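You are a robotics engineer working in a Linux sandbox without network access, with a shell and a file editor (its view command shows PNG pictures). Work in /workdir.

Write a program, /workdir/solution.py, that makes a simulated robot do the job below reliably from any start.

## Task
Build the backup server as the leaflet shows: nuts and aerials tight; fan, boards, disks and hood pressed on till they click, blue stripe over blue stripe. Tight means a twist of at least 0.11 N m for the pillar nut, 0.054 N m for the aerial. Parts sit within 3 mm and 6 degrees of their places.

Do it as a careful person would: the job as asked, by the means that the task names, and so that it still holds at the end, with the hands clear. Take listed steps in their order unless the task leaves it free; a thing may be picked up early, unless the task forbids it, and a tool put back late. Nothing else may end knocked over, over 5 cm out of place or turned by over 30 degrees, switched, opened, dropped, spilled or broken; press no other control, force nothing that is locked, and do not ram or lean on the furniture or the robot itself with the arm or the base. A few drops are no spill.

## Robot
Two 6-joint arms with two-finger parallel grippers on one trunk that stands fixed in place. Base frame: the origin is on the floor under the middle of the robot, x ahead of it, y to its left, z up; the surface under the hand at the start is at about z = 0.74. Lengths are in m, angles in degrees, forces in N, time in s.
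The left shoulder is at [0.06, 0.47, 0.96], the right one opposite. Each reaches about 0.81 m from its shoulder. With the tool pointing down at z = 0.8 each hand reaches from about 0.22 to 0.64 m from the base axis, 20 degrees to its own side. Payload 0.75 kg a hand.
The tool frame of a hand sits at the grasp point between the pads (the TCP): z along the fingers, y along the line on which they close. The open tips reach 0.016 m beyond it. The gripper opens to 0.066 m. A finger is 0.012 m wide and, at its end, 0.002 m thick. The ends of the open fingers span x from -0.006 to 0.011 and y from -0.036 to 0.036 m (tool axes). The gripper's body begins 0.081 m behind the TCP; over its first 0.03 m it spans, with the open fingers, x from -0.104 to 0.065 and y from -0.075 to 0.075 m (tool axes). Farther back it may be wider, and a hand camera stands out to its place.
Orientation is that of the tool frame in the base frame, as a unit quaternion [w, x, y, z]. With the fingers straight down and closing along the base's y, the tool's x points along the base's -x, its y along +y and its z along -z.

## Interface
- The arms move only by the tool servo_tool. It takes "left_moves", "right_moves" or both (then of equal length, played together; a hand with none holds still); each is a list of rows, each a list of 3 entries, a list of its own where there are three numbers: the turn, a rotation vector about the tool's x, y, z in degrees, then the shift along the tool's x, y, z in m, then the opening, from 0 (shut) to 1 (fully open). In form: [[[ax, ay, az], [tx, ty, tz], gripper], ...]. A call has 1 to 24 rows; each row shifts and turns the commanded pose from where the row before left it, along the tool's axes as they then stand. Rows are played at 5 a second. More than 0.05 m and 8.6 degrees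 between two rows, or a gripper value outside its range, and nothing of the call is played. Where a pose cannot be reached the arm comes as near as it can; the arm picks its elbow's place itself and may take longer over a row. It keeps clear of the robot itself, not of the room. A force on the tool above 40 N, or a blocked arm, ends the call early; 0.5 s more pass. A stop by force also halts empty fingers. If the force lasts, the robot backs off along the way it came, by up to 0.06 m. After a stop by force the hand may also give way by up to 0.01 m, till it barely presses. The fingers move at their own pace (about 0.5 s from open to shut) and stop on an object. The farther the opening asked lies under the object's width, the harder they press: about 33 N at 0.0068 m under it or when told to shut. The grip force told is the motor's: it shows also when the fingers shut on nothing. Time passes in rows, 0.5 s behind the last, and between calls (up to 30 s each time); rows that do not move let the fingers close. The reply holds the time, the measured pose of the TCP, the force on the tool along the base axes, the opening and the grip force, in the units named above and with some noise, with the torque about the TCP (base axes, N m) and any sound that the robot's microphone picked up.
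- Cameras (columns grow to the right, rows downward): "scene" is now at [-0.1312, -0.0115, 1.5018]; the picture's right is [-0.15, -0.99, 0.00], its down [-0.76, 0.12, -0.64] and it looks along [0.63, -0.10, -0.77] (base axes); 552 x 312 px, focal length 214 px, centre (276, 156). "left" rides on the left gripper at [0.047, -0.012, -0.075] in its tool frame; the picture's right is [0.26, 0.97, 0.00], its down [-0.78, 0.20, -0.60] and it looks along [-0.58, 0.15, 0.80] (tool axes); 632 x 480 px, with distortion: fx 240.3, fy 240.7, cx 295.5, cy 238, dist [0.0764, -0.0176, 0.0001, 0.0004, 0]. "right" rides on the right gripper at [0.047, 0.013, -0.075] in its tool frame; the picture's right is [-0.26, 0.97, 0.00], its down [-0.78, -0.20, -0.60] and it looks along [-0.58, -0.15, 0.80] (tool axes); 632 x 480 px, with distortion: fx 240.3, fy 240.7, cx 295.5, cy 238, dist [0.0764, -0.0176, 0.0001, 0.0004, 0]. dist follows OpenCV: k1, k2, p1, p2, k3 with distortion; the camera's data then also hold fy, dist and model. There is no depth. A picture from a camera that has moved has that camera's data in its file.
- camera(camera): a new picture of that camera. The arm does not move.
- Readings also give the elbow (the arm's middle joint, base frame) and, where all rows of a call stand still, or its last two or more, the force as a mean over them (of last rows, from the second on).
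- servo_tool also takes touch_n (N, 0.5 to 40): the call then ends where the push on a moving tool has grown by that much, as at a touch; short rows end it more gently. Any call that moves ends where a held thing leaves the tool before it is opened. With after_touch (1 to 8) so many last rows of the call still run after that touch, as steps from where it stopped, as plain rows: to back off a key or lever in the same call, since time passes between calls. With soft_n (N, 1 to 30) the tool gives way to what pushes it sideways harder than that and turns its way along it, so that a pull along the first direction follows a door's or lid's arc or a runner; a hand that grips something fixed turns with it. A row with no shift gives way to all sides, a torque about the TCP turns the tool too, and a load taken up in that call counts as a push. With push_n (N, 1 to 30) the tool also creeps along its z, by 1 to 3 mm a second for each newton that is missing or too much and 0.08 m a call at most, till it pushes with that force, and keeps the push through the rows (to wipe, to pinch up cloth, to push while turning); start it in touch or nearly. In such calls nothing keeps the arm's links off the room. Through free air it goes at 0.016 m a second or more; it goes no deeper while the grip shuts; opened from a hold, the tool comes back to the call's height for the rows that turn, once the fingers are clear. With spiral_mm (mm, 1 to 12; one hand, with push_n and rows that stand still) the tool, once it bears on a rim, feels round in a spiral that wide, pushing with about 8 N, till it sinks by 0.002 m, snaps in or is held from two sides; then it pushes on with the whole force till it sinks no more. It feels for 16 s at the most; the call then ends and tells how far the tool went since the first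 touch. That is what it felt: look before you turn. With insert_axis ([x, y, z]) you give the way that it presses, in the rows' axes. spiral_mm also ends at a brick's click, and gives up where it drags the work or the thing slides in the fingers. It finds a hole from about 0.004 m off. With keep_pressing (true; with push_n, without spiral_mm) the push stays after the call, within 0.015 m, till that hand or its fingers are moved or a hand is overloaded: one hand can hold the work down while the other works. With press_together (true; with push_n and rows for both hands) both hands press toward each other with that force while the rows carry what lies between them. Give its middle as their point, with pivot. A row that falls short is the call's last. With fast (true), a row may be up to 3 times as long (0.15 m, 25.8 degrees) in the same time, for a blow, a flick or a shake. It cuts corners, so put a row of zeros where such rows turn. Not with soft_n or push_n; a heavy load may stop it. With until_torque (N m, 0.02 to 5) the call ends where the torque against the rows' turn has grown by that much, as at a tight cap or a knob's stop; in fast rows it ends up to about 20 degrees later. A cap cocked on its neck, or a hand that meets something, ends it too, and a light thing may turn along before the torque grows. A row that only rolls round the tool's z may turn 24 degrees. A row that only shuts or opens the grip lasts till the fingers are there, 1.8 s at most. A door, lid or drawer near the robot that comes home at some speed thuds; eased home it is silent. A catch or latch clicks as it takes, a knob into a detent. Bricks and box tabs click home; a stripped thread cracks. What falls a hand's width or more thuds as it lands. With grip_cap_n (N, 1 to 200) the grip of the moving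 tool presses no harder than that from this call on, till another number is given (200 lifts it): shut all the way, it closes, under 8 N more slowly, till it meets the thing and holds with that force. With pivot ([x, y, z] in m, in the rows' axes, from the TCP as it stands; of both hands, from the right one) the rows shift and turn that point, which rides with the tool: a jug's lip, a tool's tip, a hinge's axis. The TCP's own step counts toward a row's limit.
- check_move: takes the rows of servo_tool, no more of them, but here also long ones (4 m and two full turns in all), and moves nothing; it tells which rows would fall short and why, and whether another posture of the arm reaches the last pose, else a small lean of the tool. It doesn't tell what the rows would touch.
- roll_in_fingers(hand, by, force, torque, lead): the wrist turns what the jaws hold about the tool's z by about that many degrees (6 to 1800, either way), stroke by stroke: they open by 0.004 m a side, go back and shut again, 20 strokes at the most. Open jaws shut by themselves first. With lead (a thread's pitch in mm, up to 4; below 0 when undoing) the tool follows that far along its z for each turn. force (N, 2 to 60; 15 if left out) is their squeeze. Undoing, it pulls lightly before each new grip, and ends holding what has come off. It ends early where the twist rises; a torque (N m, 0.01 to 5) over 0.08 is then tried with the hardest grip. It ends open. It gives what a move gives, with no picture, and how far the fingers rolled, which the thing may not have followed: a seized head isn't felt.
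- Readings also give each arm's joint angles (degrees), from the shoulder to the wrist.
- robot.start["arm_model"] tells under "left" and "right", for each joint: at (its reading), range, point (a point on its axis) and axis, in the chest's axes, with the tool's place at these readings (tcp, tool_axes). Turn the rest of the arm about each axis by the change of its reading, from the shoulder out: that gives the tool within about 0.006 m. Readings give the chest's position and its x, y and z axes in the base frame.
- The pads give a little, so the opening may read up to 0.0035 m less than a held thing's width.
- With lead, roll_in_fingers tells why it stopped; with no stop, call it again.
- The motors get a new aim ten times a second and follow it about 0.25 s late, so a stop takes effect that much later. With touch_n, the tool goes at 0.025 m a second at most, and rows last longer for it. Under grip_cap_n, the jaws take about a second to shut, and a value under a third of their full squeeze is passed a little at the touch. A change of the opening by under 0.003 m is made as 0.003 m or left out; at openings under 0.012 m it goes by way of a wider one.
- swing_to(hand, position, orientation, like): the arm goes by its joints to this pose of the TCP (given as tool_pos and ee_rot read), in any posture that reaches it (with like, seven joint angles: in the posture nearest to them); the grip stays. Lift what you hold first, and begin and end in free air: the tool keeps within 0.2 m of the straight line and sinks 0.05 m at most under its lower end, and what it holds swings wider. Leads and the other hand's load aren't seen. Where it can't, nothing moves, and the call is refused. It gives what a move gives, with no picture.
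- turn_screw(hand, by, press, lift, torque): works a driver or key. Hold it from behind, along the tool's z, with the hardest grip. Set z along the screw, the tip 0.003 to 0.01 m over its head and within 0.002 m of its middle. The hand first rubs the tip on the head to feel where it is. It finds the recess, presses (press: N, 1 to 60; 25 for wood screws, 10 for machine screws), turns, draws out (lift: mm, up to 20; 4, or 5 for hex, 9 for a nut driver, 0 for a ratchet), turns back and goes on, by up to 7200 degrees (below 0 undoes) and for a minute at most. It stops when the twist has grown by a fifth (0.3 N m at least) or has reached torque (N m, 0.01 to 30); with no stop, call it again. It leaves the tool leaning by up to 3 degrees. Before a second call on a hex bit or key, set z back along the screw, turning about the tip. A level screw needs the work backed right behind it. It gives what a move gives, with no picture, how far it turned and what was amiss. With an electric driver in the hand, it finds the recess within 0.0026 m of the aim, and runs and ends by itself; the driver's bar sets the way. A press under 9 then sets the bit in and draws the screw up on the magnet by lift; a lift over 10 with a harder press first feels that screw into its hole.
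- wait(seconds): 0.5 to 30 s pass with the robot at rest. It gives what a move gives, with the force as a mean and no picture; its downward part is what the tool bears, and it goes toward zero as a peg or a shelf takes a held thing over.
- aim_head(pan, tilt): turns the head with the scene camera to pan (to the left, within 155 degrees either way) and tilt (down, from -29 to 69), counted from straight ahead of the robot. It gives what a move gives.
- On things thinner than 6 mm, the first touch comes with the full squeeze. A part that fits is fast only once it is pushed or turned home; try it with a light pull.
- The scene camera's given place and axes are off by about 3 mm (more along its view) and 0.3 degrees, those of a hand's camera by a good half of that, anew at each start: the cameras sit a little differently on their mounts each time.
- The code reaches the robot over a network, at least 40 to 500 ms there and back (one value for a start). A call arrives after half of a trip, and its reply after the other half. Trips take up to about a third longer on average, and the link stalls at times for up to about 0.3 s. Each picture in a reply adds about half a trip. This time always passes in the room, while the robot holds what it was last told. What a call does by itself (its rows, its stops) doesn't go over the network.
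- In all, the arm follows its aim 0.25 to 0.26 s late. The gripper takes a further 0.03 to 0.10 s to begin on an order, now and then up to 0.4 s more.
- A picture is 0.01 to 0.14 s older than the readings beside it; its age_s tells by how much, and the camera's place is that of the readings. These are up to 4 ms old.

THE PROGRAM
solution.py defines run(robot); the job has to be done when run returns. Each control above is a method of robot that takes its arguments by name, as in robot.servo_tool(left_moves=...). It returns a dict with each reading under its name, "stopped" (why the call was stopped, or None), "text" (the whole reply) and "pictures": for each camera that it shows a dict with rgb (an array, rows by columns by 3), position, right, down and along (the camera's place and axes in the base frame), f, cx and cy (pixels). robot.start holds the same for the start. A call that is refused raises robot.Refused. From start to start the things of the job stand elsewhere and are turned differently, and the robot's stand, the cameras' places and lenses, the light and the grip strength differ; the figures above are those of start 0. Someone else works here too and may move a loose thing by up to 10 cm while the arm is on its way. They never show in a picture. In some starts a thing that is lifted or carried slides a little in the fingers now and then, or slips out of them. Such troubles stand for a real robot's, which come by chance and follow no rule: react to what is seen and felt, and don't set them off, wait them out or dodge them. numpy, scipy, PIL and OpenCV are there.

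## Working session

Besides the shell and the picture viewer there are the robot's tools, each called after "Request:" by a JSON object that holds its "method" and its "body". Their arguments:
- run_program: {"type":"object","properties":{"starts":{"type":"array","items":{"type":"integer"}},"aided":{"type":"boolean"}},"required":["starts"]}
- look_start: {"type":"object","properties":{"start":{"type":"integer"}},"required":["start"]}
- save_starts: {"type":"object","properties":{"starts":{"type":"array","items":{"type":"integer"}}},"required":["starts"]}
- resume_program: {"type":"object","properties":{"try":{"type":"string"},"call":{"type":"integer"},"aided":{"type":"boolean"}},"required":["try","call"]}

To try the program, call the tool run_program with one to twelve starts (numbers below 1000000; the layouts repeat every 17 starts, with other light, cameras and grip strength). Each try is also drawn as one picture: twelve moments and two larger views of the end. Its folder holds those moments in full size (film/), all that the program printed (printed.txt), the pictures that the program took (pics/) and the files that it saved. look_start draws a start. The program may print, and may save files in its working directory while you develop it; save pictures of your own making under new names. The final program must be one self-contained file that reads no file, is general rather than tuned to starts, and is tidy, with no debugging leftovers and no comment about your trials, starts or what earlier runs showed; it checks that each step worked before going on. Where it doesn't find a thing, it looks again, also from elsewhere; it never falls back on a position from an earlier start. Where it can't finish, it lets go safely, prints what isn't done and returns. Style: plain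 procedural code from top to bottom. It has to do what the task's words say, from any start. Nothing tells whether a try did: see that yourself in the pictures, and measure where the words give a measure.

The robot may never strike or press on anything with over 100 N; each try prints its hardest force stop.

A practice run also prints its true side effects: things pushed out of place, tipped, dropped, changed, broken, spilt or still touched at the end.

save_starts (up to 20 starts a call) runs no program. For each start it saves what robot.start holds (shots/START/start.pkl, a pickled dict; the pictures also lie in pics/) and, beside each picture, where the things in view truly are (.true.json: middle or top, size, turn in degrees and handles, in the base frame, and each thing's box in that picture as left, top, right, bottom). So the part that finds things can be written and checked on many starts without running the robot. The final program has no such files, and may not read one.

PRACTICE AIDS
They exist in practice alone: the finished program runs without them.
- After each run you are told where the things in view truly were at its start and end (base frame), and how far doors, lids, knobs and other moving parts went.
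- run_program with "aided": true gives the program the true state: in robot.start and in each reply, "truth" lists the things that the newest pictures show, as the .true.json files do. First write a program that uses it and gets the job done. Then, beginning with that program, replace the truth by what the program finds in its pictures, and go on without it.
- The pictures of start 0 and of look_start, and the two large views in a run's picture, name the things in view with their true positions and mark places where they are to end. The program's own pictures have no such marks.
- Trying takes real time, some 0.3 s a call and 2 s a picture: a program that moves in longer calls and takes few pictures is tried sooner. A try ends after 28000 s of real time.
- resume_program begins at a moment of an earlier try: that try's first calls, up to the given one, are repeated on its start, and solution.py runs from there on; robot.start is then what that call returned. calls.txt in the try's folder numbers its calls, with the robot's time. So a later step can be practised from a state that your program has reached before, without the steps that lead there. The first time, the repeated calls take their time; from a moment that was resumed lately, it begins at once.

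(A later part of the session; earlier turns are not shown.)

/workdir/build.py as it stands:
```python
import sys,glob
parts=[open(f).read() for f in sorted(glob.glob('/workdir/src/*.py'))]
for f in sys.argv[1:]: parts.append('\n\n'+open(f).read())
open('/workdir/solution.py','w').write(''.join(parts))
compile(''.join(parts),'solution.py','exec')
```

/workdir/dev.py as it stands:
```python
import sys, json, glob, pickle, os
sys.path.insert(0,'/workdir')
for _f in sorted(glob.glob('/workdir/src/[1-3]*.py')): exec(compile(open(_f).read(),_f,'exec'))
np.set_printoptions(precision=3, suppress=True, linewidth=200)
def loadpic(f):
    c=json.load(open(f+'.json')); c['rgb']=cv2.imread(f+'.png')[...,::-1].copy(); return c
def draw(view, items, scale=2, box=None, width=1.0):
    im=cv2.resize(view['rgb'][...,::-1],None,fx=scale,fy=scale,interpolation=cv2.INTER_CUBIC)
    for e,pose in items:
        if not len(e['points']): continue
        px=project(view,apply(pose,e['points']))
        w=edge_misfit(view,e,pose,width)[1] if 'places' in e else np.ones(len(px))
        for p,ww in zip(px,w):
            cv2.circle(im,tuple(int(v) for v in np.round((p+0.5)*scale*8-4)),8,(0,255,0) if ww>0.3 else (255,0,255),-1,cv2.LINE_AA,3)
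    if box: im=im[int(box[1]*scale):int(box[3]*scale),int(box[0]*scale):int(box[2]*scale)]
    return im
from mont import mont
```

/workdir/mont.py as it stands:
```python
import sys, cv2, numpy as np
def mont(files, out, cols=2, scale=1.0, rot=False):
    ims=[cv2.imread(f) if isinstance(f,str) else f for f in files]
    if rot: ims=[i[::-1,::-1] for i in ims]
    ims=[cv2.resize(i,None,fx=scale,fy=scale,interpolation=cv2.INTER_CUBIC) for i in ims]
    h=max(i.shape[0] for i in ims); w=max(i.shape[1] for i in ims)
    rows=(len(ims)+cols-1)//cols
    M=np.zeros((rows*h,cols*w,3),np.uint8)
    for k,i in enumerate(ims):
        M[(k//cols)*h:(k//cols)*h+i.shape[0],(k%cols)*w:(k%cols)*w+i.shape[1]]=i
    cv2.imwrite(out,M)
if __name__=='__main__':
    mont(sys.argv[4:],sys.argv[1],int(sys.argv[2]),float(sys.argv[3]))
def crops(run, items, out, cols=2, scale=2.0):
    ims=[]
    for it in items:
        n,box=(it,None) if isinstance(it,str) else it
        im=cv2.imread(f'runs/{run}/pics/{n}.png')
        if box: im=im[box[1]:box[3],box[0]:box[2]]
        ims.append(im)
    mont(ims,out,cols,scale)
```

```bash
cd /workdir; cat src/60_handling.py src/65_ways.py src/55_case.py
```

```text
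# ---------------------------------------------------------------- taking and leaving

# The case is drawn with most of its weight taken off the table. The waist is soft, so its aim goes ahead.
DRAWING_HEIGHT, WAIST_LEAD = 5 * MM, 4 * DEG


def reach_for(hand, pose, pivot=np.zeros(3)):
    joints = readings_for(hand, pose, pivot)
    if joint_room(joints) < -4 * DEG:
        raise OutOfReach("a place is beyond the " + hand + " hand's reach")
    return joints


def holding(hand, pose):
    """The joint readings at which the held part has this pose."""
    in_hand = NODES[held_by(hand)]["pose"]
    return reach_for(hand, pose @ inverse(in_hand), in_hand[:3, 3])


def close_on(hand, name, grip):
    """Shuts the fingers, and breaks off if what they meet is not as wide as this grip should be."""
    set_width(hand, 0)
    if not max(0.2 * grip["width"], grip["width"] - 4.5 * MM) < ARMS[hand]["width"] < grip["width"] + 2.5 * MM:
        set_width(hand, max(grip["opening"], ARMS[hand]["width"] + 6 * MM))
        grip["cost"] += 0.3
        SESSION["misses"].append((name, pose_of(name)[:3, 3]))
        lose(name)


def roomy_opening(name, tool, grip):
    """The opening that keeps the fingers farthest from both the thing and its neighbours."""
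    if name == "case" or abs(tool[2, 1]) > 0.05:
        return grip["opening"]
    widths = np.minimum(grip["opening"] + np.arange(0, 11, 2) * MM, FULL_WIDTH)
    return max(widths, key=lambda width: min(clearance(above(tool, 2 * MM), hand_balls(width), [name], table=False), (width - grip["width"]) / 2))


def height_to_clear(name, tool, width):
    """How far the hand must be over its grip to be clear of everything, should it stray sideways."""
    heights = np.arange(15, 91, 3) * MM
    strays = frame(p=heights[:, None, None] * Z + 6 * MM * circle(6))
    clear = clearance(strays @ tool, hand_balls(width), table=False).min(1) > 5 * MM
    return heights[clear.argmax()] if clear.any() else 0.045


def pick(hand, name, stance, grip):
    """Closes the hand on a thing."""
    offset = inverse(pose_of(name)) @ stance
    tool = offset @ grip["pose"]
    opening = roomy_opening(name, pose_of(name) @ tool, grip)
    height = height_to_clear(name, pose_of(name) @ tool, opening)
    park(other(hand))
    set_width(hand, opening)
    travel(hand, raised(hand, reach_for(hand, pose_of(name) @ tool), height + 0.025))
    loosen(root_of(name), creep(0.5, 0.3, root_of(name)))
    look_round(look(hand, name), root_of(name))
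    move(hand, [raised(hand, reach_for(hand, pose_of(name) @ tool), height)], 8 * MM)
    look(hand, name)
    goal = reach_for(hand, pose_of(name) @ tool)
    settle(hand, raised(hand, goal, height), 2.5 * MM)
    move(hand, [goal], 6 * MM, free=False)
    if norm(jacobian(hand, goal)[:3] @ (goal - ARMS[hand]["joints"])) > 7 * MM:
        grip["cost"] += 0.5
        raise Trouble("the fingers do not get round the " + name)
    settle(hand, goal, 0.9 * MM if kind_of(name) in RODS else 1.3 * MM)
    close_on(hand, name, grip)
    SESSION["origins"][name] = dict(NODES[name])
    reframe(name, offset)
    attach(name, hand)
    loosen(name, spread_about(grip["pads"], (0.7, 1.5, 0.7), (2, 0.8 if stance[2, 2] > 0.99 else 2, 2)))
    insist(hand, name, inverse(grip["pose"]), spread_about(grip["pads"], (30, 0.15, 30), (0.5, 60, 0.5)))
    ARMS[hand].update(grip=grip, load=WEIGHTS.get(kind_of(name), 0.0))
    SESSION["dim"].discard(name)


def on_table(name, shifts):
    """Takes in that a thing stands flat on the table."""
    insist(None, name, flattened(pose_of(name)), spread((300, 300, shifts), (0.1, 0.1, 300)))


def let_go(hand, parent):
    """Opens the hand and leaves the part with this parent."""
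    relax(hand)
    attach(held_by(hand), parent)
    ARMS[hand]["load"] = 0.0
    set_width(hand, ARMS[hand]["grip"]["opening"])


def back_off(hand, name):
    """Lifts the open hand clear of a part."""
    top, tips = apply(pose_of(name), balls_of(name)[:, :3])[:, 2].max(), apply(pose_of(hand), TIP)[2]
    rise(hand, max(0.04, top - tips + 0.01))


def leave(hand, target):
    """Takes the held thing straight to this place on the table and lets it go there."""
    name, goal = held_by(hand), holding(hand, above(target, 4 * MM))
    move(hand, [goal], 6 * MM)
    settle(hand, goal, 1.5 * MM)
    glide(hand, holding(hand, above(target, -2 * MM)), 6)
    let_go(hand, None)
    loosen(name, spread(1.5, 3))
    if target[2, 2] > 0.99:
        on_table(name, 0.3)
    back_off(hand, name)
    look(hand, name)


def put(hand, target):
    travel(hand, raised(hand, holding(hand, target), 0.03))
    look_round(look(hand))
    leave(hand, target)


def square_up(hand):
    """Presses the lower edge of the held card on the table. That sets it level and tells how far it has slid."""
    name = held_by(hand)
    poses, tolls = (v.reshape(-1, *v.shape[2:]) for v in resting_places(name, room_map([name])))
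    costs = grip_costs(name, poses, [grip is ARMS[hand]["grip"] for grip in GRIPS[kind_of(name)]])[:, HANDS.index(hand)].min(1)
    target = poses[(costs + tolls + norm(poses[:, :2, 3] - pose_of(name)[:2, 3])).argmin()]
    travel(hand, raised(hand, holding(hand, target), 0.025))
    for height in np.arange(15, -6, -5) * MM:
        if pose_of(name)[2, 3] - TABLE_Z < height + 8 * MM or height > 14 * MM:
            glide(hand, holding(hand, above(target, height)), 3)
    for force in (12, 20, 2):
        glide(hand, holding(hand, above(target, pose_of(name)[2, 3] - TABLE_Z)), 2, force)
    loosen(name, spread((0.1, 0.1, 10), 0.1))
    insist(None, name, above(pose_of(name), TABLE_Z - pose_of(name)[2, 3]), spread((300, 300, 0.3), 300))


def release_case(hand):
    """Lets the case down where it is."""
    ARMS[hand]["load"] = 0.0
    glide(hand, readings_for(hand, flattened(pose_of("case")) @ ARMS[hand]["grip"]["pose"]), 6)
    let_go(hand, None)
    loosen("case", spread(3.0, 2.5))
    on_table("case", 0.2)
    rise(hand, 0.05)
    look(hand, "case")


def draw_case(path):
    """Draws the case along these poses, as far as one hold allows. Gives the rest of the path."""
    gain = np.arange(len(path))[:, None, None] - 8 * np.maximum.accumulate(case_grip_costs(path), 0)
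    if not np.isfinite(gain[1:].max()):
        raise Trouble("the case is out of reach")
    last, h, g = np.unravel_index(gain[1:].argmax(), gain[1:].shape)
    hand, grip, ahead = HANDS[h], GRIPS["case"][g], np.zeros(6)
    pick(hand, "case", pose_of("case"), grip)
    ARMS[hand]["load"] = 5.0 if abs(grip["pads"][:2, 3]).max() < 0.05 else 3.0
    for step in list(range(3, last - 1, 5)) + [last + 1] * 2:
        goal = readings_for(hand, above(path[step], DRAWING_HEIGHT) @ grip["pose"])
        glide(hand, goal + ahead, 8)
        loosen("case", spread_about(grip["pads"], 1.5, 2.5))
        look(hand, "case")
        ahead[0] = np.clip(ahead[0] + 0.7 * (goal - ARMS[hand]["joints"])[0], -WAIST_LEAD, WAIST_LEAD)
        if norm(path[step][:3, 3] - pose_of("case")[:3, 3]) > 0.05:
            grip["cost"] += 0.3
            release_case(hand)
            return None
    release_case(hand)
    return path[last + 1:]


# ---------------------------------------------------------------- bringing things to where they are needed

def hop(name, fitting, room=None):
    """Takes a part and, unless that grip serves to fit it, sets it down where a better one is to be had."""
    stance, hand, grip, target = next_hop(name, fitting, room)
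    if held_by(hand) != name:
        pick(hand, name, stance, grip)
        rise(hand, 0.03)
        look(hand)
    if target is not None:
        put(hand, target)


def set_down(name):
    hop(name, fitting_costs(name), room_map([name]))


def shifts_of(neighbour, name):
    """The small shifts open to a part's neighbour: what it then costs to take the part, the hand, the grip and the place."""
    here, options = pose_of(neighbour), []
    shifts = frame(p=np.vstack([0.02 * circle(12), 0.035 * circle(12)]))
    targets = (shifts[:, None] @ here @ spin(Z, np.array([-10, 0, 10]) * DEG)).reshape(-1, 4, 4)
    targets = targets[footprint_room(neighbour, targets, room_map([neighbour])) > 6 * MM]
    for target in targets:
        costs = grip_costs(neighbour, np.array([here, target]), unblocked(neighbour)).max(0)
        NODES[neighbour]["pose"] = target
        h, g = np.unravel_index(costs.argmin(), costs.shape)
        options.append((picking_costs(name)[1].min() + 0.2 * costs.min(), HANDS[h], GRIPS[kind_of(neighbour)][g], target))
        NODES[neighbour]["pose"] = here
    return options


def make_room(name):
    """Where the fingers hardly get at a part, shifts what hems it in."""
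    options = [option + (thing,) for thing in ("peg holder", "hood", "fan", "heat sink")
               if thing in NODES and NODES[thing]["parent"] is None and not rides_on(name, thing) and thing not in SESSION["origins"]
               and shape_gaps(shape_of(thing), between(thing, name)[None, :3, 3], 0)[0] < 0.08 for option in shifts_of(thing, name)]
    cost, hand, grip, target, thing = min(options, key=lambda option: option[0], default=[np.inf] * 5)
    if cost < picking_costs(name)[1].min() - 0.5:
        pick(hand, thing, pose_of(thing), grip)
        leave(hand, target)


def askew(hand):
    """True if the held part needs a new grip: it has slid between the pads, or the fingertips would touch down before it."""
    name, grip = held_by(hand), ARMS[hand]["grip"]
    off = to_twist(inverse(grip["pads"]) @ grip["pose"] @ NODES[name]["pose"] @ grip["pads"])
    shifts, turns = (2.5 * MM, 4 * DEG) if kind_of(name) in RODS else (6 * MM, 10 * DEG)
    loose = name in ("heat sink", "fan") and abs(off[2]) > shifts
    deep = name == "processor" and apply(between(name, hand), FINGER_BALLS[:, :3])[:, 2].min() < -1.1 * MM
    return kind_of(name) not in EDGE_ON + LARGE and (abs(off[0]) > shifts or abs(off[4]) > turns or loose or deep)


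def fetch(name):
    """Takes a part in a grip that serves to fit it. Gives the hand."""
    for hand in HANDS:
        if held_by(hand) not in (None, name):
            set_down(held_by(hand))
    if picking_costs(name)[1].min() > 1.8:
        make_room(name)
    for _ in range(7):
        hop(name, fitting_costs(name))
        hand = holder_of(name)
        if hand and askew(hand):
            set_down(name)
        elif hand:
            return hand
    raise Trouble("the " + name + " does not come to hand")


def clear_way(path):
    """Moves the parts that lie in the way of the case."""
    beside, now = room_beside(path), room_beside(path[:1])
    held = [name for name in map(held_by, HANDS) if name and name != "hood" and kind_of(name) not in EDGE_ON]
    for name in held + sorted(movable_parts(), key=lambda name: kind_of(name) in RODS):
        gap, start = (footprint_room(name, pose_of(name), room) for room in (beside, now))
        if name in held or gap < min(0.012, start - 0.002):
            hop(name, fitting_costs_at(path[-1], name), np.minimum(beside - 0.008, room_map([name])))


def bring_case(names, stay_toll=-SLIDE_TOLL):
    """Draws the case to where these parts can be fitted."""
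    for _ in range(5):
        path = plan_case_path(names, stay_toll)
        if len(path) > 1:
            clear_way(path)
        while path is not None and len(path) > 1:
            path = draw_case(path)
        if path is not None:
            return
        stay_toll = -SLIDE_TOLL
    raise Trouble("the case does not come along")


# ---------------------------------------------------------------- planning where the case is worked on

# What it costs to change the grip on a part by setting it down, and to slide the case once more.
HOP_TOLLS = {"aerial": 2.5, "hood": 30, "wireless card": 30, "memory": 30, "disk": 30}
SLIDE_TOLL = 0.8


def in_case(name):
    """A part's seat in the case's frame."""
    return np.eye(4) if name == "case" else in_case(SEATS[name][0]) @ SEATS[name][1]


def reach_costs(poses, hand, tools):
    """For each pose of the case, how hard it is for a hand to reach the best of these poses over it."""
    wrists = [poses[:, :3, :3] @ apply(tool, -HAND_LENGTH * Z) + poses[:, :3, 3] for tool in tools]
    spare = 0.588 - norm(np.array(wrists) - SHOULDERS[hand]).min(0)
    return np.where(spare > -0.017, 0.5 * np.maximum(1 - spare / 0.025, 0) ** 2 + np.maximum(-spare, 0) / 0.002, 30)


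def work_costs(poses, names):
    """For each pose of the case, how hard it is to fit these parts there, going by the arms' reach."""
    total = np.zeros(len(poses))
    for name in names:
        kind = kind_of(name)
        grips, seats = GRIPS[kind], above(in_case(name), HEADROOM.get(kind, 10) * MM) @ seat_turns(name)[::2 if kind in RODS else 1]
        now, toll = picking_costs(name)[1].min(0), HOP_TOLLS.get(kind, 1.2)
        if now.min() > 1.5 and kind in RODS and pose_of(name)[2, 3] < TABLE_Z + 0.01:
            total += 5 * np.maximum(1 - footprint_room("case", poses, distance_from(covered(name, 0))) / 0.06, 0)
        now = np.minimum(now, np.minimum(toll + now.min(1, keepdims=True), toll + 1.3))
        total += np.min([now[h, i:i + 2].min() + 2 * np.sin(grips[i]["lean"] * DEG) ** 2 + reach_costs(poses, hand, seats @ grips[i]["pose"])
                         for i in range(0, len(grips), 2) if grips[i]["fits"] for h, hand in enumerate(HANDS)], axis=0)
        if kind == "aerial":
            total += np.min([reach_costs(poses, hand, seats[:1] @ grips[0]["pose"]) for hand in HANDS], axis=0)
    return total


def movable_parts():
    """The small parts that lie loose on the table and are not hard to pick up."""
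    return [name for name in SEATS if name not in LARGE and NODES[name]["parent"] is None and picking_costs(name)[1].min() < 1.5]


def blocked(case, name):
    """True if something would be in the way of fitting a part once the case stands at this pose."""
    costs = fitting_costs_at(case, name)
    return not np.isfinite((costs + picking_costs(name)[1].min(0) if kind_of(name) in EDGE_ON else costs).min())


def best_stand(poses, scores, names):
    """The number of the best pose for the case, counting the parts that could not be fitted there."""
    tried = {}
    while len(tried) < 25 and scores.min() < min(tried.values(), default=np.inf):
        best = scores.argmin()
        tried[best] = scores[best] + sum(6 * 0.8 ** i * blocked(poses[best], name) for i, name in enumerate(names))
        scores = np.where(np.abs((poses - poses[best]) * (0.1, 0.1, 0, 1)).max((1, 2)) < 0.012, np.inf, scores)
    return min(tried, key=tried.get)


def plan_case_path(names, stay_toll=-SLIDE_TOLL):
    """The poses through which to slide the case to the best place for fitting these parts."""
    start, first, loose = pose_of("case"), (36, 28, 0), movable_parts()
    grid = np.stack(np.meshgrid(start[0, 3] + np.arange(-36, 17) * 0.008, start[1, 3] + np.arange(-28, 29) * 0.008,
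                                heading(start) + np.arange(72) * 5 * DEG, indexing="ij"), -1)
    poses = frame(turn(Z, grid[..., 2]), np.concatenate([grid[..., :2], np.full_like(grid[..., 2:], TABLE_Z)], -1))
    gaps = footprint_room("case", poses, room_map(["case"] + loose + list(HANDS), 0.012))
    tolls = np.where(gaps >= np.clip(gaps[first], 0.001, 0.006), 0.03 + 0.2 * np.maximum(1 - gaps / 0.016, 0) ** 2, np.inf)
    tolls[[0, -1]] = tolls[:, [0, -1]] = np.inf
    in_way, free = np.zeros(tolls.shape), np.isfinite(tolls)
    for name in loose:
        in_way[free] += footprint_room("case", poses[free], np.where(covered(name, 0.016), 0.0, 1.0)) == 0
    tolls += 0.02 * in_way
    spent, before = np.full(tolls.shape, np.inf), None
    spent[first] = 0
    moves = [(axis, way) for axis in range(3) for way in SIDES]
    while not np.array_equal(spent, before):
        before = spent
        for axis, way in moves:
            spent = np.minimum(spent, np.roll(spent, way, axis) + tolls * (1.5 if axis == 2 else 1))
    open_nodes = np.argwhere(np.isfinite(spent))
    index = tuple(open_nodes.T)
    scores = spent[index] + 0.7 * in_way[index] + 10 * np.minimum(tolls[index], 0.25) + work_costs(poses[index], names)
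    scores += np.where(spent[index] == 0, stay_toll, max(stay_toll, 0) * (spent[index] < 0.1))
    path = [open_nodes[best_stand(poses[index], scores, names)]]
    while spent[tuple(path[0])] > 0:
        around = [(path[0] + way * np.eye(3, dtype=int)[axis]) % spent.shape for axis, way in moves]
        path.insert(0, min(around, key=lambda node: spent[tuple(node)]))
    path = grid[tuple(np.array(path).T)]
    path[:, 2] = np.unwrap(path[:, 2])
    for _ in range(6):
        path[1:-1] = (path[:-2] + 2 * path[1:-1] + path[2:]) / 4
    return np.array([flat(*node) for node in path])


def room_beside(path):
    """For each cell of the table, how far it is from the way of the case."""
    return distance_from(np.any([covered("case", 0, pose) for pose in path], axis=0))


def fitting_costs_at(case, name):
    """The costs of fitting a part once the case stands at this pose."""
    here, NODES["case"]["pose"] = NODES["case"]["pose"], case
    costs = fitting_costs(name)
    NODES["case"]["pose"] = here
    return costs


def case_grip_costs(path):
    """The cost of each grip of each hand on the case along this path; endless where a fitted part is in the way."""
    grips = GRIPS["case"]
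    free = unblocked("case") & [(grip["pads"][2, 3] > 0.1) == in_place("hood") for grip in grips]
    costs = grip_costs("case", path, free) + [np.sin(grip["lean"] * DEG) ** 2 for grip in grips]
    return costs + np.array([[np.inf if held_by(hand) else 0] for hand in HANDS])
```

```bash
cd /workdir; python3 build.py exp/dev.py exp/fitlog.py; cat exp/dev.py | head -120
```

```text
# ---- development harness (not part of the final program)
import pickle, time, os
_LOG=[None]; _N=[0]; _TRUTH={}
KIND={'server case':'case','server hood':'hood','slotted holder':'card holder','peg holder':'peg holder','cooling fan':'fan','pillar nut':'nut','heat sink':'heat sink','processor':'processor','aerial':'aerial','hard disk':'disk','memory module':'memory','wireless card':'wireless card'}
np.set_printoptions(precision=2,suppress=True,linewidth=200)
def log(*a):
    if _LOG[0] is None: _LOG[0]=open('log.txt','a')
    _LOG[0].write(' '.join(map(str,('[%d]'%_N[0],)+a))+'\n'); _LOG[0].flush()
def say(*a): log(*a); print(*a)
def tw(T): t=to_twist(T); return np.round(np.r_[t[:3]/MM,t[3:]/DEG],1)
class Spy:
    def __init__(s,r): s.r=r; s.start=r.start; s.Refused=r.Refused
    def __getattr__(s,k):
        def f(**kw):
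            _N[0]+=1; rep=getattr(s.r,k)(**kw)
            if rep.get('truth') is not None and rep.get('pictures'): _TRUTH['now']=rep['truth']
            lines=[l for l in rep.get('text','').replace('. ','.\n').split('\n') if any(w in l.lower() for w in ('click','snap','thud','crack','sound','heard','left the','slid','slip'))]
            if rep.get('stopped') or lines: log('   <%s>'%k,rep.get('stopped'),lines)
            return rep
        return f
def save(tag):
    pickle.dump((NODES,DOUBT,ARMS,{k:v for k,v in SESSION.items() if k!='robot'},_N[0]),open('ck_%s.pkl'%tag.replace(' ','_'),'wb')); log('CHECKPOINT',tag,'call',_N[0])
def load(robot,path):
    n,d,a,s,c=pickle.load(open(path,'rb')); NODES.update(n); DOUBT[:]=d; ARMS.update(a)
    for h in HANDS:
        ARMS[h].setdefault('drift',np.zeros(6))
        if held_by(h): ARMS[h]['grip']=next(g for g in GRIPS[kind_of(held_by(h))] if np.allclose(g['pose'],ARMS[h]['grip']['pose']))
    pass; SESSION.update(dict(astray=set(),dim=set(),fast=set(),fell={},origins={},misses=[],clutter=[]),**s); SESSION.update(robot=Spy(robot),heard=""); _N[0]=c
def truth(name):
    ts=[t for t in _TRUTH.get('now',[]) if KIND.get(t['name'])==kind_of(name)]
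    if not ts or name not in NODES: return None
    c=apply(pose_of(name),(shape_of(name)['low']+shape_of(name)['high'])/2); t=min(ts,key=lambda t:norm(t['centre']-c))
    return 'true %s yaw %s tilt %s est-true %s'%(t['centre'],t['yaw'],t['tilt'],np.round((c-t['centre'])/MM,0))
_notice=notice; _take_view=take_view; _fit_thing=fit_thing; _LAST={}
def fit_thing(view,name,*a,**k):
    _LAST['fit']=f=_fit_thing(view,name,*a,**k); return f
def notice(view,name,*a,**k):
    r=_notice(view,name,*a,**k); f=_LAST['fit']
    if view.get('call')==_N[0] and not SESSION.get('quiet'):
        log('   see',name,bool(r),f and 'share %.2f n %d surprise %.1f %s'%(f['share'],len(f['edges']['points']),f['surprise'],np.round(np.r_[f['twist'][:3]/MM,f['twist'][3:]/DEG],1)))
        if f:
            im=view.setdefault('drawn',cv2.resize(view['rgb'][...,::-1],None,fx=2,fy=2,interpolation=cv2.INTER_CUBIC)); e=f['edges']
            for p,w in zip(project(view,apply(f['pose'],e['points'])),edge_misfit(view,e,f['pose'],1.0)[1]):
                cv2.circle(im,tuple(int(v) for v in np.round((p+0.5)*16-4)),8,(0,255,0) if w>0.3 else (255,0,255),-1,cv2.LINE_AA,3)
            cv2.imwrite('see_%04d.jpg'%_N[0],im)
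    return r
def take_view(hand):
    v=_take_view(hand); v['call']=_N[0]; return v
def state(h): a=ARMS[h]; return 'F %s T %s w %.1f sq %.0f'%(a['force'],a['torque'],a['width']/MM,a['squeeze'])
def _wrap(fname,after=None):
    f=globals()[fname]
    def g(*a,**k):
        d=lambda x: x if isinstance(x,str) else ('lean %s w %.0f at %s'%(x['lean'],x['width']/MM,np.round(x['pads'][:3,3]/MM)) if isinstance(x,dict) else (np.round(np.r_[x[:3,3]/MM,heading(x)/DEG,np.arccos(np.clip(x[2,2],-1,1))/DEG]).astype(int) if getattr(x,'shape',0)==(4,4) else (x if np.isscalar(x) else '.')))
        log(fname,*[d(x) for x in a]); t=time.time(); r=f(*a,**k)
        if after: log('  ',fname,'done %.0fs'%(time.time()-t),after(*a))
        return r
    globals()[fname]=g
_wrap('pick',lambda h,n,*a:(state(h),tw(NODES[n]['pose']@ARMS[h]['grip']['pose'])))
_wrap('put',lambda h,*a:state(h)); _wrap('let_go',lambda h,*a:state(h)); _wrap('plan_case_path',lambda *a:''); _wrap('next_hop',lambda *a:'')
_close_views=close_views
def close_views(n):
    log('close_views',n,np.round((pose_of(n)@middle_of(n))[:3,3]/MM)); vs=_close_views(n)
    pickle.dump((n,beliefs(),{h:dict(ARMS[h]) for h in HANDS},{k:v for k,v in SESSION.items() if k!='robot'},[{k:v for k,v in w.items() if k in ('rgb','told','focal','centre','dist','gain','hand','width','joints','call')} for w in vs],_TRUTH.get('now')),open('close_%d.pkl'%_N[0],'wb')); return vs
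_examine=examine
def examine(n,vs):
    SESSION['quiet']=True; t=time.time(); r=_examine(n,vs); SESSION['quiet']=False
    log('EXAMINED',n,r,'%.0fs'%(time.time()-t),'evidence %.2f'%evidence(n,vs),'tilt %.0f'%(np.arccos(pose_of(n)[2,2])/DEG),truth(n)); return r
```

Request:
{"method": "run_program", "body": {"starts": [190,191,192,193,194,195,196,197,198,199,200,201], "aided": true}}

```text
start 190: the program ran to its end; ended at 1720 s after 1013 calls; force stops 0; side effects: none; picture: runs/072_start190/film.png
truly, at the start (base frame, m): server case middle [0.547, 0.045, 0.757], turned -92.0 degrees; processor middle [0.318, -0.053, 0.764], turned -82.0 degrees; heat sink middle [0.342, 0.106, 0.753], turned -90.0 degrees; pillar nut middle [0.394, 0.161, 0.747], turned -158.0 degrees; pillar nut middle [0.382, -0.191, 0.747], turned 4.0 degrees; cooling fan middle [0.413, -0.054, 0.746], turned -97.0 degrees; memory module middle [0.43, 0.277, 0.769], turned -95.0 degrees; memory module middle [0.426, 0.233, 0.769], turned -95.0 degrees; wireless card middle [0.366, 0.261, 0.77], turned -95.0 degrees; hard disk middle [0.547, 0.267, 0.789], turned -95.0 degrees; hard disk middle [0.543, 0.223, 0.789], turned -95.0 degrees; server hood middle [0.544, -0.185, 0.792], turned -5.0 degrees; aerial middle [0.338, -0.189, 0.796], turned -82.0 degrees; aerial middle [0.344, -0.234, 0.796], turned -82.0 degrees; webcam middle [0.425, 0.425, 0.749], turned -6.0 degrees; slotted holder middle [0.478, 0.251, 0.754], turned -95.0 degrees
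truly, at the end (base frame, m): server case middle [0.37, 0.073, 0.757], turned -5.0 degrees; server hood middle [0.37, 0.073, 0.802], turned -5.0 degrees; aerial middle [0.3, 0.131, 0.882], turned 55.0 degrees; aerial middle [0.449, 0.119, 0.882], turned 55.0 degrees; webcam middle [0.425, 0.425, 0.749], turned -6.0 degrees; brown pizza box left front ear middle [0.378, 0.581, 0.741], turned to -0.0 degrees (shut 90.0, open 0.0); brown pizza box inner wall middle [0.485, 0.524, 0.741], turned to -0.0 degrees (shut 90.0, open 0.0); brown pizza box wall top middle [0.485, 0.552, 0.741], turned to -0.0 degrees (shut 90.0, open 0.0); brown pizza box front wall middle [0.485, 0.581, 0.741], turned to -0.0 degrees (shut 90.0, open 0.0); brown pizza box left side middle [0.378, 0.688, 0.741], turned to -0.0 degrees (shut 90.0, open 0.0); usb hub middle [0.555, 0.43, 0.748], turned 5.0 degrees; slotted holder middle [0.478, 0.251, 0.754], turned -95.0 degrees; brown pizza box middle [0.485, 0.688, 0.741], turned 0.0 degrees; peg holder middle [0.331, -0.14, 0.751], turned -82.0 degrees; brown pizza box right front ear middle [0.592, 0.581, 0.741], turned to -0.0 degrees (shut 90.0, open 0.0)
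truly, parts that move: brown pizza box left front ear turns from 90 (shut) to 0 (open) degrees: -0 at the start, -0 to -0 on the way, -0 at the end; brown pizza box inner wall turns from 90 (shut) to 0 (open) degrees: -0 at the start, -0 to -0 on the way, -0 at the end; brown pizza box wall top turns from 90 (shut) to 0 (open) degrees: -0 at the start, -0 to -0 on the way, -0 at the end; brown pizza box front wall turns from 90 (shut) to 0 (open) degrees: -0 at the start, -0 to -0 on the way, -0 at the end; brown pizza box left side turns from 90 (shut) to 0 (open) degrees: -0 at the start, -0 to -0 on the way, -0 at the end; brown pizza box right front ear turns from 90 (shut) to 0 (open) degrees: -0 at the start, -0 to -0 on the way, -0 at the end
[177] Setback with the nut 1: the nut 1 is not where it was
[1013] The server is built.

start 191: the program ran to its end; ended at 1476 s after 825 calls; force stops 0; side effects: none; picture: runs/072_start191/film.png
truly, at the start (base frame, m): server case middle [0.478, 0.067, 0.757], turned 92.0 degrees; processor middle [0.351, 0.012, 0.764], turned -89.0 degrees; heat sink middle [0.339, 0.17, 0.753], turned -162.0 degrees; pillar nut middle [0.308, -0.23, 0.747], turned 170.0 degrees; pillar nut middle [0.294, -0.178, 0.747], turned -96.0 degrees; cooling fan middle [0.319, 0.28, 0.746], turned -115.0 degrees; memory module middle [0.456, 0.328, 0.769], turned -95.0 degrees; memory module middle [0.452, 0.284, 0.769], turned -95.0 degrees; wireless card middle [0.391, 0.312, 0.77], turned -95.0 degrees; hard disk middle [0.573, 0.317, 0.789], turned -95.0 degrees; hard disk middle [0.568, 0.273, 0.789], turned -95.0 degrees; server hood middle [0.536, -0.127, 0.792], turned 0.0 degrees; aerial middle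 [0.354, -0.125, 0.796], turned -89.0 degrees; aerial middle [0.355, -0.17, 0.796], turned -89.0 degrees; slotted holder middle [0.503, 0.301, 0.754], turned -95.0 degrees; peg holder middle [0.353, -0.075, 0.751], turned -89.0 degrees
truly, at the end (base frame, m): server case middle [0.4, 0.16, 0.757], turned 77.0 degrees; server hood middle [0.4, 0.16, 0.802], turned 77.0 degrees; aerial middle [0.333, 0.098, 0.882], turned 19.0 degrees; aerial middle [0.366, 0.244, 0.882], turned -57.0 degrees; webcam middle [0.425, 0.475, 0.749], turned -6.0 degrees; brown pizza box left front ear middle [0.378, 0.631, 0.741], turned to -0.0 degrees (shut 90.0, open 0.0); brown pizza box inner wall middle [0.485, 0.574, 0.741], turned to -0.0 degrees (shut 90.0, open 0.0); brown pizza box wall top middle [0.485, 0.602, 0.741], turned to -0.0 degrees (shut 90.0, open 0.0); brown pizza box front wall middle [0.485, 0.631, 0.741], turned to -0.0 degrees (shut 90.0, open 0.0); usb hub middle [0.555, 0.48, 0.748], turned 5.0 degrees; slotted holder middle [0.503, 0.301, 0.754], turned -95.0 degrees; brown pizza box left side middle [0.378, 0.738, 0.741], turned to -0.0 degrees (shut 90.0, open 0.0)
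truly, parts that move: brown pizza box left front ear turns from 90 (shut) to 0 (open) degrees: -0 at the start, -0 to -0 on the way, -0 at the end; brown pizza box inner wall turns from 90 (shut) to 0 (open) degrees: -0 at the start, -0 to -0 on the way, -0 at the end; brown pizza box wall top turns from 90 (shut) to 0 (open) degrees: -0 at the start, -0 to -0 on the way, -0 at the end; brown pizza box front wall turns from 90 (shut) to 0 (open) degrees: -0 at the start, -0 to -0 on the way, -0 at the end; brown pizza box left side turns from 90 (shut) to 0 (open) degrees: -0 at the start, -0 to -0 on the way, -0 at the end
[825] The server is built.

start 192: the program ran to its end; ended at 1747 s after 1067 calls; force stops 0; side effects: none; picture: runs/072_start192/film.png
truly, at the start (base frame, m): server case middle [0.603, -0.029, 0.757], turned -95.0 degrees; processor middle [0.416, -0.109, 0.764], turned -96.0 degrees; heat sink middle [0.6, 0.295, 0.753], turned 91.0 degrees; pillar nut middle [0.335, -0.102, 0.747], turned 130.0 degrees; pillar nut middle [0.358, -0.289, 0.753], turned 172.0 degrees; cooling fan middle [0.406, 0.032, 0.746], turned -148.0 degrees; memory module middle [0.417, 0.21, 0.769], turned -90.0 degrees; memory module middle [0.417, 0.166, 0.769], turned -90.0 degrees; wireless card middle [0.354, 0.188, 0.77], turned -90.0 degrees; hard disk middle [0.534, 0.209, 0.789], turned -90.0 degrees; hard disk middle [0.534, 0.165, 0.789], turned -90.0 degrees; server hood middle [0.568, -0.236, 0.792], turned -7.0 degrees; aerial middle [0.402, -0.245, 0.796], turned -96.0 degrees; aerial middle [0.398, -0.29, 0.796], turned -96.0 degrees; slotted holder middle [0.467, 0.188, 0.754], turned -90.0 degrees; peg holder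 middle [0.407, -0.195, 0.751], turned -96.0 degrees
truly, at the end (base frame, m): server case middle [0.403, 0.064, 0.757], turned 2.0 degrees; server hood middle [0.403, 0.064, 0.802], turned 2.0 degrees; aerial middle [0.326, 0.113, 0.882], turned 77.0 degrees; aerial middle [0.476, 0.119, 0.882], turned 74.0 degrees; brown pizza box left front ear middle [0.428, 0.531, 0.741], turned to -0.0 degrees (shut 90.0, open 0.0); webcam middle [0.475, 0.375, 0.749], turned -6.0 degrees; brown pizza box left side middle [0.428, 0.638, 0.741], turned to -0.0 degrees (shut 90.0, open 0.0); brown pizza box inner wall middle [0.535, 0.474, 0.741], turned to -0.0 degrees (shut 90.0, open 0.0); brown pizza box wall top middle [0.535, 0.502, 0.741], turned to -0.0 degrees (shut 90.0, open 0.0); brown pizza box front wall middle [0.535, 0.531, 0.741], turned to -0.0 degrees (shut 90.0, open 0.0); peg holder middle [0.408, -0.196, 0.751], turned -95.0 degrees; brown pizza box middle [0.535, 0.638, 0.741], turned 0.0 degrees; brown pizza box left back ear middle [0.428, 0.745, 0.741], turned to 0.0 degrees (shut 90.0, open 0.0); usb hub middle [0.605, 0.38, 0.748], turned 5.0 degrees; slotted holder middle [0.467, 0.188, 0.754], turned -90.0 degrees
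truly, parts that move: brown pizza box left front ear turns from 90 (shut) to 0 (open) degrees: -0 at the start, -0 to -0 on the way, -0 at the end; brown pizza box left side turns from 90 (shut) to 0 (open) degrees: -0 at the start, -0 to -0 on the way, -0 at the end; brown pizza box inner wall turns from 90 (shut) to 0 (open) degrees: -0 at the start, -0 to -0 on the way, -0 at the end; brown pizza box wall top turns from 90 (shut) to 0 (open) degrees: -0 at the start, -0 to -0 on the way, -0 at the end; brown pizza box front wall turns from 90 (shut) to 0 (open) degrees: -0 at the start, -0 to -0 on the way, -0 at the end; brown pizza box left back ear turns from 90 (shut) to 0 (open) degrees: 0 at the start, 0 to 0 on the way, 0 at the end
[95] Setback with the processor: the case is not where it was
[180] Setback with the processor: the processor has slid between the pads
[1067] The server is built.

start 193: the program ran to its end; ended at 1754 s after 1007 calls; force stops 0; side effects: none; picture: runs/072_start193/film.png
truly, at the start (base frame, m): server case middle [0.448, 0.027, 0.757], turned -95.0 degrees; processor middle [0.224, -0.019, 0.764], turned -93.0 degrees; heat sink middle [0.301, 0.097, 0.753], turned 161.0 degrees; pillar nut middle [0.301, 0.011, 0.747], turned 133.0 degrees; pillar nut middle [0.276, -0.096, 0.747], turned 67.0 degrees; cooling fan middle [0.321, -0.05, 0.746], turned 87.0 degrees; memory module middle [0.324, 0.255, 0.769], turned -95.0 degrees; memory module middle [0.32, 0.211, 0.769], turned -95.0 degrees; wireless card middle [0.26, 0.239, 0.77], turned -95.0 degrees; hard disk middle [0.441, 0.244, 0.789], turned -95.0 degrees; hard disk middle [0.437, 0.201, 0.789], turned -95.0 degrees; server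 hood middle [0.438, -0.191, 0.792], turned 7.0 degrees; aerial middle [0.216, -0.156, 0.796], turned -93.0 degrees; aerial middle [0.214, -0.201, 0.796], turned -93.0 degrees; slotted holder middle [0.372, 0.229, 0.754], turned -95.0 degrees; webcam middle [0.325, 0.425, 0.749], turned -6.0 degrees
truly, at the end (base frame, m): server case middle [0.345, 0.036, 0.757], turned -103.0 degrees; server hood middle [0.345, 0.036, 0.802], turned -103.0 degrees; aerial middle [0.412, 0.098, 0.882], turned 141.0 degrees; aerial middle [0.379, -0.048, 0.882], turned 73.0 degrees; webcam middle [0.325, 0.425, 0.749], turned -6.0 degrees; brown pizza box left front ear middle [0.278, 0.581, 0.741], turned to -0.0 degrees (shut 90.0, open 0.0); brown pizza box inner wall middle [0.385, 0.524, 0.741], turned to -0.0 degrees (shut 90.0, open 0.0); brown pizza box wall top middle [0.385, 0.552, 0.741], turned to -0.0 degrees (shut 90.0, open 0.0); brown pizza box front wall middle [0.385, 0.581, 0.741], turned to -0.0 degrees (shut 90.0, open 0.0); usb hub middle [0.455, 0.43, 0.748], turned 5.0 degrees; brown pizza box left side middle [0.278, 0.688, 0.741], turned to -0.0 degrees (shut 90.0, open 0.0); brown pizza box right front ear middle [0.492, 0.581, 0.741], turned to -0.0 degrees (shut 90.0, open 0.0); brown pizza box middle [0.385, 0.688, 0.741], turned 0.0 degrees; slotted holder middle [0.372, 0.229, 0.754], turned -95.0 degrees; brown pizza box right side middle [0.492, 0.688, 0.741], turned to -0.0 degrees (shut 90.0, open 0.0); brown pizza box left back ear middle [0.278, 0.795, 0.741], turned to 0.0 degrees (shut 90.0, open 0.0)
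truly, parts that move: brown pizza box left front ear turns from 90 (shut) to 0 (open) degrees: -0 at the start, -0 to -0 on the way, -0 at the end; brown pizza box inner wall turns from 90 (shut) to 0 (open) degrees: -0 at the start, -0 to -0 on the way, -0 at the end; brown pizza box wall top turns from 90 (shut) to 0 (open) degrees: -0 at the start, -0 to -0 on the way, -0 at the end; brown pizza box front wall turns from 90 (shut) to 0 (open) degrees: -0 at the start, -0 to -0 on the way, -0 at the end; brown pizza box left side turns from 90 (shut) to 0 (open) degrees: -0 at the start, -0 to -0 on the way, -0 at the end; brown pizza box right front ear turns from 90 (shut) to 0 (open) degrees: -0 at the start, -0 to -0 on the way, -0 at the end; brown pizza box right side turns from 90 (shut) to 0 (open) degrees: -0 at the start, -0 to -0 on the way, -0 at the end; brown pizza box left back ear turns from 90 (shut) to 0 (open) degrees: 0 at the start, 0 to 0 on the way, 0 at the end
[507] Setback with the fan: the fan has slid between the pads
[535] Setback with the fan: the fan has slid between the pads
[1007] The server is built.

start 194: the program ran to its end; ended at 1664 s after 993 calls; force stops 0; side effects: none; picture: runs/072_start194/film.png
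truly, at the start (base frame, m): server case middle [0.562, 0.002, 0.757], turned -85.0 degrees; processor middle [0.317, -0.055, 0.764], turned -82.0 degrees; heat sink middle [0.334, 0.054, 0.753], turned 38.0 degrees; pillar nut middle [0.342, -0.137, 0.761], turned -24.0 degrees; pillar nut middle [0.391, -0.328, 0.747], turned -117.0 degrees; cooling fan middle [0.318, 0.191, 0.746], turned -98.0 degrees; memory module middle [0.461, 0.222, 0.769], turned -87.0 degrees; memory module middle [0.463, 0.178, 0.769], turned -87.0 degrees; wireless card middle [0.399, 0.196, 0.77], turned -87.0 degrees; hard disk middle [0.578, 0.228, 0.789], turned -87.0 degrees; hard disk middle [0.58, 0.184, 0.789], turned -87.0 degrees; server hood middle [0.543, -0.24, 0.792], turned 6.0 degrees; aerial middle [0.335, -0.19, 0.796], turned -82.0 degrees; aerial middle [0.341, -0.235, 0.796], turned -82.0 degrees; slotted holder middle [0.512, 0.202, 0.754], turned -87.0 degrees; peg holder middle [0.329, -0.141, 0.751], turned -82.0 degrees
truly, at the end (base frame, m): server case middle [0.474, -0.184, 0.757], turned 80.0 degrees; server hood middle [0.474, -0.184, 0.802], turned 80.0 degrees; aerial middle [0.409, -0.249, 0.882], turned 64.0 degrees; aerial middle [0.436, -0.101, 0.882], turned -25.0 degrees; brown pizza box left front ear middle [0.378, 0.531, 0.741], turned to -0.0 degrees (shut 90.0, open 0.0); webcam middle [0.425, 0.375, 0.749], turned -6.0 degrees; brown pizza box left side middle [0.378, 0.638, 0.741], turned to -0.0 degrees (shut 90.0, open 0.0); brown pizza box inner wall middle [0.485, 0.474, 0.741], turned to -0.0 degrees (shut 90.0, open 0.0); brown pizza box wall top middle [0.485, 0.502, 0.741], turned to -0.0 degrees (shut 90.0, open 0.0);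 brown pizza box front wall middle [0.485, 0.531, 0.741], turned to -0.0 degrees (shut 90.0, open 0.0); brown pizza box middle [0.485, 0.638, 0.741], turned 0.0 degrees; usb hub middle [0.555, 0.38, 0.748], turned 5.0 degrees; brown pizza box left back ear middle [0.378, 0.745, 0.741], turned to 0.0 degrees (shut 90.0, open 0.0); brown pizza box right front ear middle [0.592, 0.531, 0.741], turned to -0.0 degrees (shut 90.0, open 0.0); peg holder middle [0.33, -0.14, 0.751], turned -82.0 degrees
truly, parts that move: brown pizza box left front ear turns from 90 (shut) to 0 (open) degrees: -0 at the start, -0 to -0 on the way, -0 at the end; brown pizza box left side turns from 90 (shut) to 0 (open) degrees: -0 at the start, -0 to -0 on the way, -0 at the end; brown pizza box inner wall turns from 90 (shut) to 0 (open) degrees: -0 at the start, -0 to -0 on the way, -0 at the end; brown pizza box wall top turns from 90 (shut) to 0 (open) degrees: -0 at the start, -0 to -0 on the way, -0 at the end; brown pizza box front wall turns from 90 (shut) to 0 (open) degrees: -0 at the start, -0 to -0 on the way, -0 at the end; brown pizza box left back ear turns from 90 (shut) to 0 (open) degrees: 0 at the start, 0 to 0 on the way, 0 at the end; brown pizza box right front ear turns from 90 (shut) to 0 (open) degrees: -0 at the start, -0 to -0 on the way, -0 at the end
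[437] Setback with the fan: the fan is not where it was
[664] Setback with the hood: the case is not where it was
[993] The server is built.

start 195: the program ran to its end; ended at 1887 s after 1096 calls; force stops 0; side effects: none; picture: runs/072_start195/film.png
truly, at the start (base frame, m): server case middle [0.551, 0.131, 0.757], turned -82.0 degrees; processor middle [0.315, 0.025, 0.764], turned -83.0 degrees; heat sink middle [0.363, 0.243, 0.753], turned -78.0 degrees; pillar nut middle [0.379, -0.088, 0.747], turned -18.0 degrees; cooling fan middle [0.374, 0.162, 0.746], turned -83.0 degrees; memory module middle [0.438, 0.399, 0.769], turned -87.0 degrees; memory module middle [0.44, 0.355, 0.769], turned -87.0 degrees; wireless card middle [0.376, 0.373, 0.77], turned -87.0 degrees; hard disk middle [0.555, 0.405, 0.789], turned -87.0 degrees; hard disk middle [0.557, 0.361, 0.789], turned -87.0 degrees; server hood middle [0.54, -0.095, 0.792], turned 0.0 degrees; aerial middle [0.332, -0.111, 0.796], turned -83.0 degrees; aerial middle [0.338, -0.155, 0.796], turned -83.0 degrees; peg holder middle [0.326, -0.061, 0.751], turned -83.0 degrees; slotted holder middle [0.489, 0.379, 0.754], turned -87.0 degrees; webcam middle [0.425, 0.525, 0.749], turned -6.0 degrees
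truly, at the end (base frame, m): server case middle [0.412, 0.139, 0.757], turned 17.0 degrees; server hood middle [0.412, 0.139, 0.802], turned 17.0 degrees; aerial middle [0.325, 0.167, 0.882], turned -73.0 degrees; aerial middle [0.468, 0.21, 0.882], turned -73.0 degrees; webcam middle [0.425, 0.525, 0.749], turned -6.0 degrees; slotted holder middle [0.488, 0.379, 0.754], turned -87.0 degrees; brown pizza box left front ear middle [0.378, 0.681, 0.741], turned to -0.0 degrees (shut 90.0, open 0.0); brown pizza box inner wall middle [0.485, 0.624, 0.741], turned to -0.0 degrees (shut 90.0, open 0.0); usb hub middle [0.555, 0.53, 0.748], turned 5.0 degrees; brown pizza box wall top middle [0.485, 0.652, 0.741], turned to -0.0 degrees (shut 90.0, open 0.0); brown pizza box front wall middle [0.485, 0.681, 0.741], turned to -0.0 degrees (shut 90.0, open 0.0)
truly, parts that move: brown pizza box inner wall turns from 90 (shut) to 0 (open) degrees: -0 at the start, -0 to -0 on the way, -0 at the end; brown pizza box left front ear turns from 90 (shut) to 0 (open) degrees: -0 at the start, -0 to -0 on the way, -0 at the end; brown pizza box wall top turns from 90 (shut) to 0 (open) degrees: -0 at the start, -0 to -0 on the way, -0 at the end; brown pizza box front wall turns from 90 (shut) to 0 (open) degrees: -0 at the start, -0 to -0 on the way, -0 at the end
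[109] Setback with the processor: the processor has slid between the pads
[192] Setback with the nut 1: the nut 1 is not where it was
[507] Setback with the nut 2: the nut 2 is not where it was
[647] Setback with the fan: the fan has slid between the pads
[676] Setback with the fan: the fan has slid between the pads
[1096] The server is built.

start 196: the program ran to its end; ended at 1635 s after 931 calls; force stops 0; side effects: none; picture: runs/072_start196/film.png
truly, at the start (base frame, m): server case middle [0.487, 0.055, 0.757], turned -79.0 degrees; processor middle [0.308, -0.07, 0.764], turned -96.0 degrees; heat sink middle [0.302, 0.138, 0.753], turned -105.0 degrees; pillar nut middle [0.358, 0.041, 0.747], turned -159.0 degrees; pillar nut middle [0.243, 0.069, 0.753], turned -173.0 degrees; cooling fan middle [0.268, 0.045, 0.746], turned -111.0 degrees; memory module middle [0.34, 0.284, 0.769], turned -97.0 degrees; memory module middle [0.334, 0.241, 0.769], turned -97.0 degrees; hard disk middle [0.456, 0.27, 0.789], turned -97.0 degrees; hard disk middle [0.451, 0.227, 0.789], turned -97.0 degrees; server hood middle [0.47, -0.177, 0.792], turned 175.0 degrees; aerial middle [0.294, -0.207, 0.796], turned -96.0 degrees; aerial middle [0.29, -0.251, 0.796], turned -96.0 degrees; peg holder middle [0.299, -0.157, 0.751], turned -96.0 degrees; slotted holder middle [0.386, 0.257, 0.754], turned -97.0 degrees; webcam middle [0.375, 0.425, 0.749], turned -6.0 degrees
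truly, at the end (base frame, m): server case middle [0.374, 0.058, 0.757], turned -124.0 degrees; server hood middle [0.374, 0.058, 0.802], turned -125.0 degrees; aerial middle [0.459, 0.09, 0.882], turned 179.0 degrees; aerial middle [0.374, -0.033, 0.882], turned 29.0 degrees; webcam middle [0.375, 0.425, 0.749], turned -6.0 degrees; brown pizza box left front ear middle [0.328, 0.581, 0.741], turned to -0.0 degrees (shut 90.0, open 0.0); brown pizza box inner wall middle [0.435, 0.524, 0.741], turned to -0.0 degrees (shut 90.0, open 0.0); brown pizza box wall top middle [0.435, 0.552, 0.741], turned to -0.0 degrees (shut 90.0, open 0.0); brown pizza box front wall middle [0.435, 0.581, 0.741], turned to -0.0 degrees (shut 90.0, open 0.0); brown pizza box left side middle [0.328, 0.688, 0.741], turned to -0.0 degrees (shut 90.0, open 0.0); usb hub middle [0.505, 0.43, 0.748], turned 5.0 degrees; slotted holder middle [0.386, 0.257, 0.754], turned -97.0 degrees; brown pizza box middle [0.435, 0.688, 0.741], turned 0.0 degrees; brown pizza box right front ear middle [0.542, 0.581, 0.741], turned to -0.0 degrees (shut 90.0, open 0.0); peg holder middle [0.298, -0.157, 0.751], turned -96.0 degrees; brown pizza box left back ear middle [0.328, 0.795, 0.741], turned to 0.0 degrees (shut 90.0, open 0.0)
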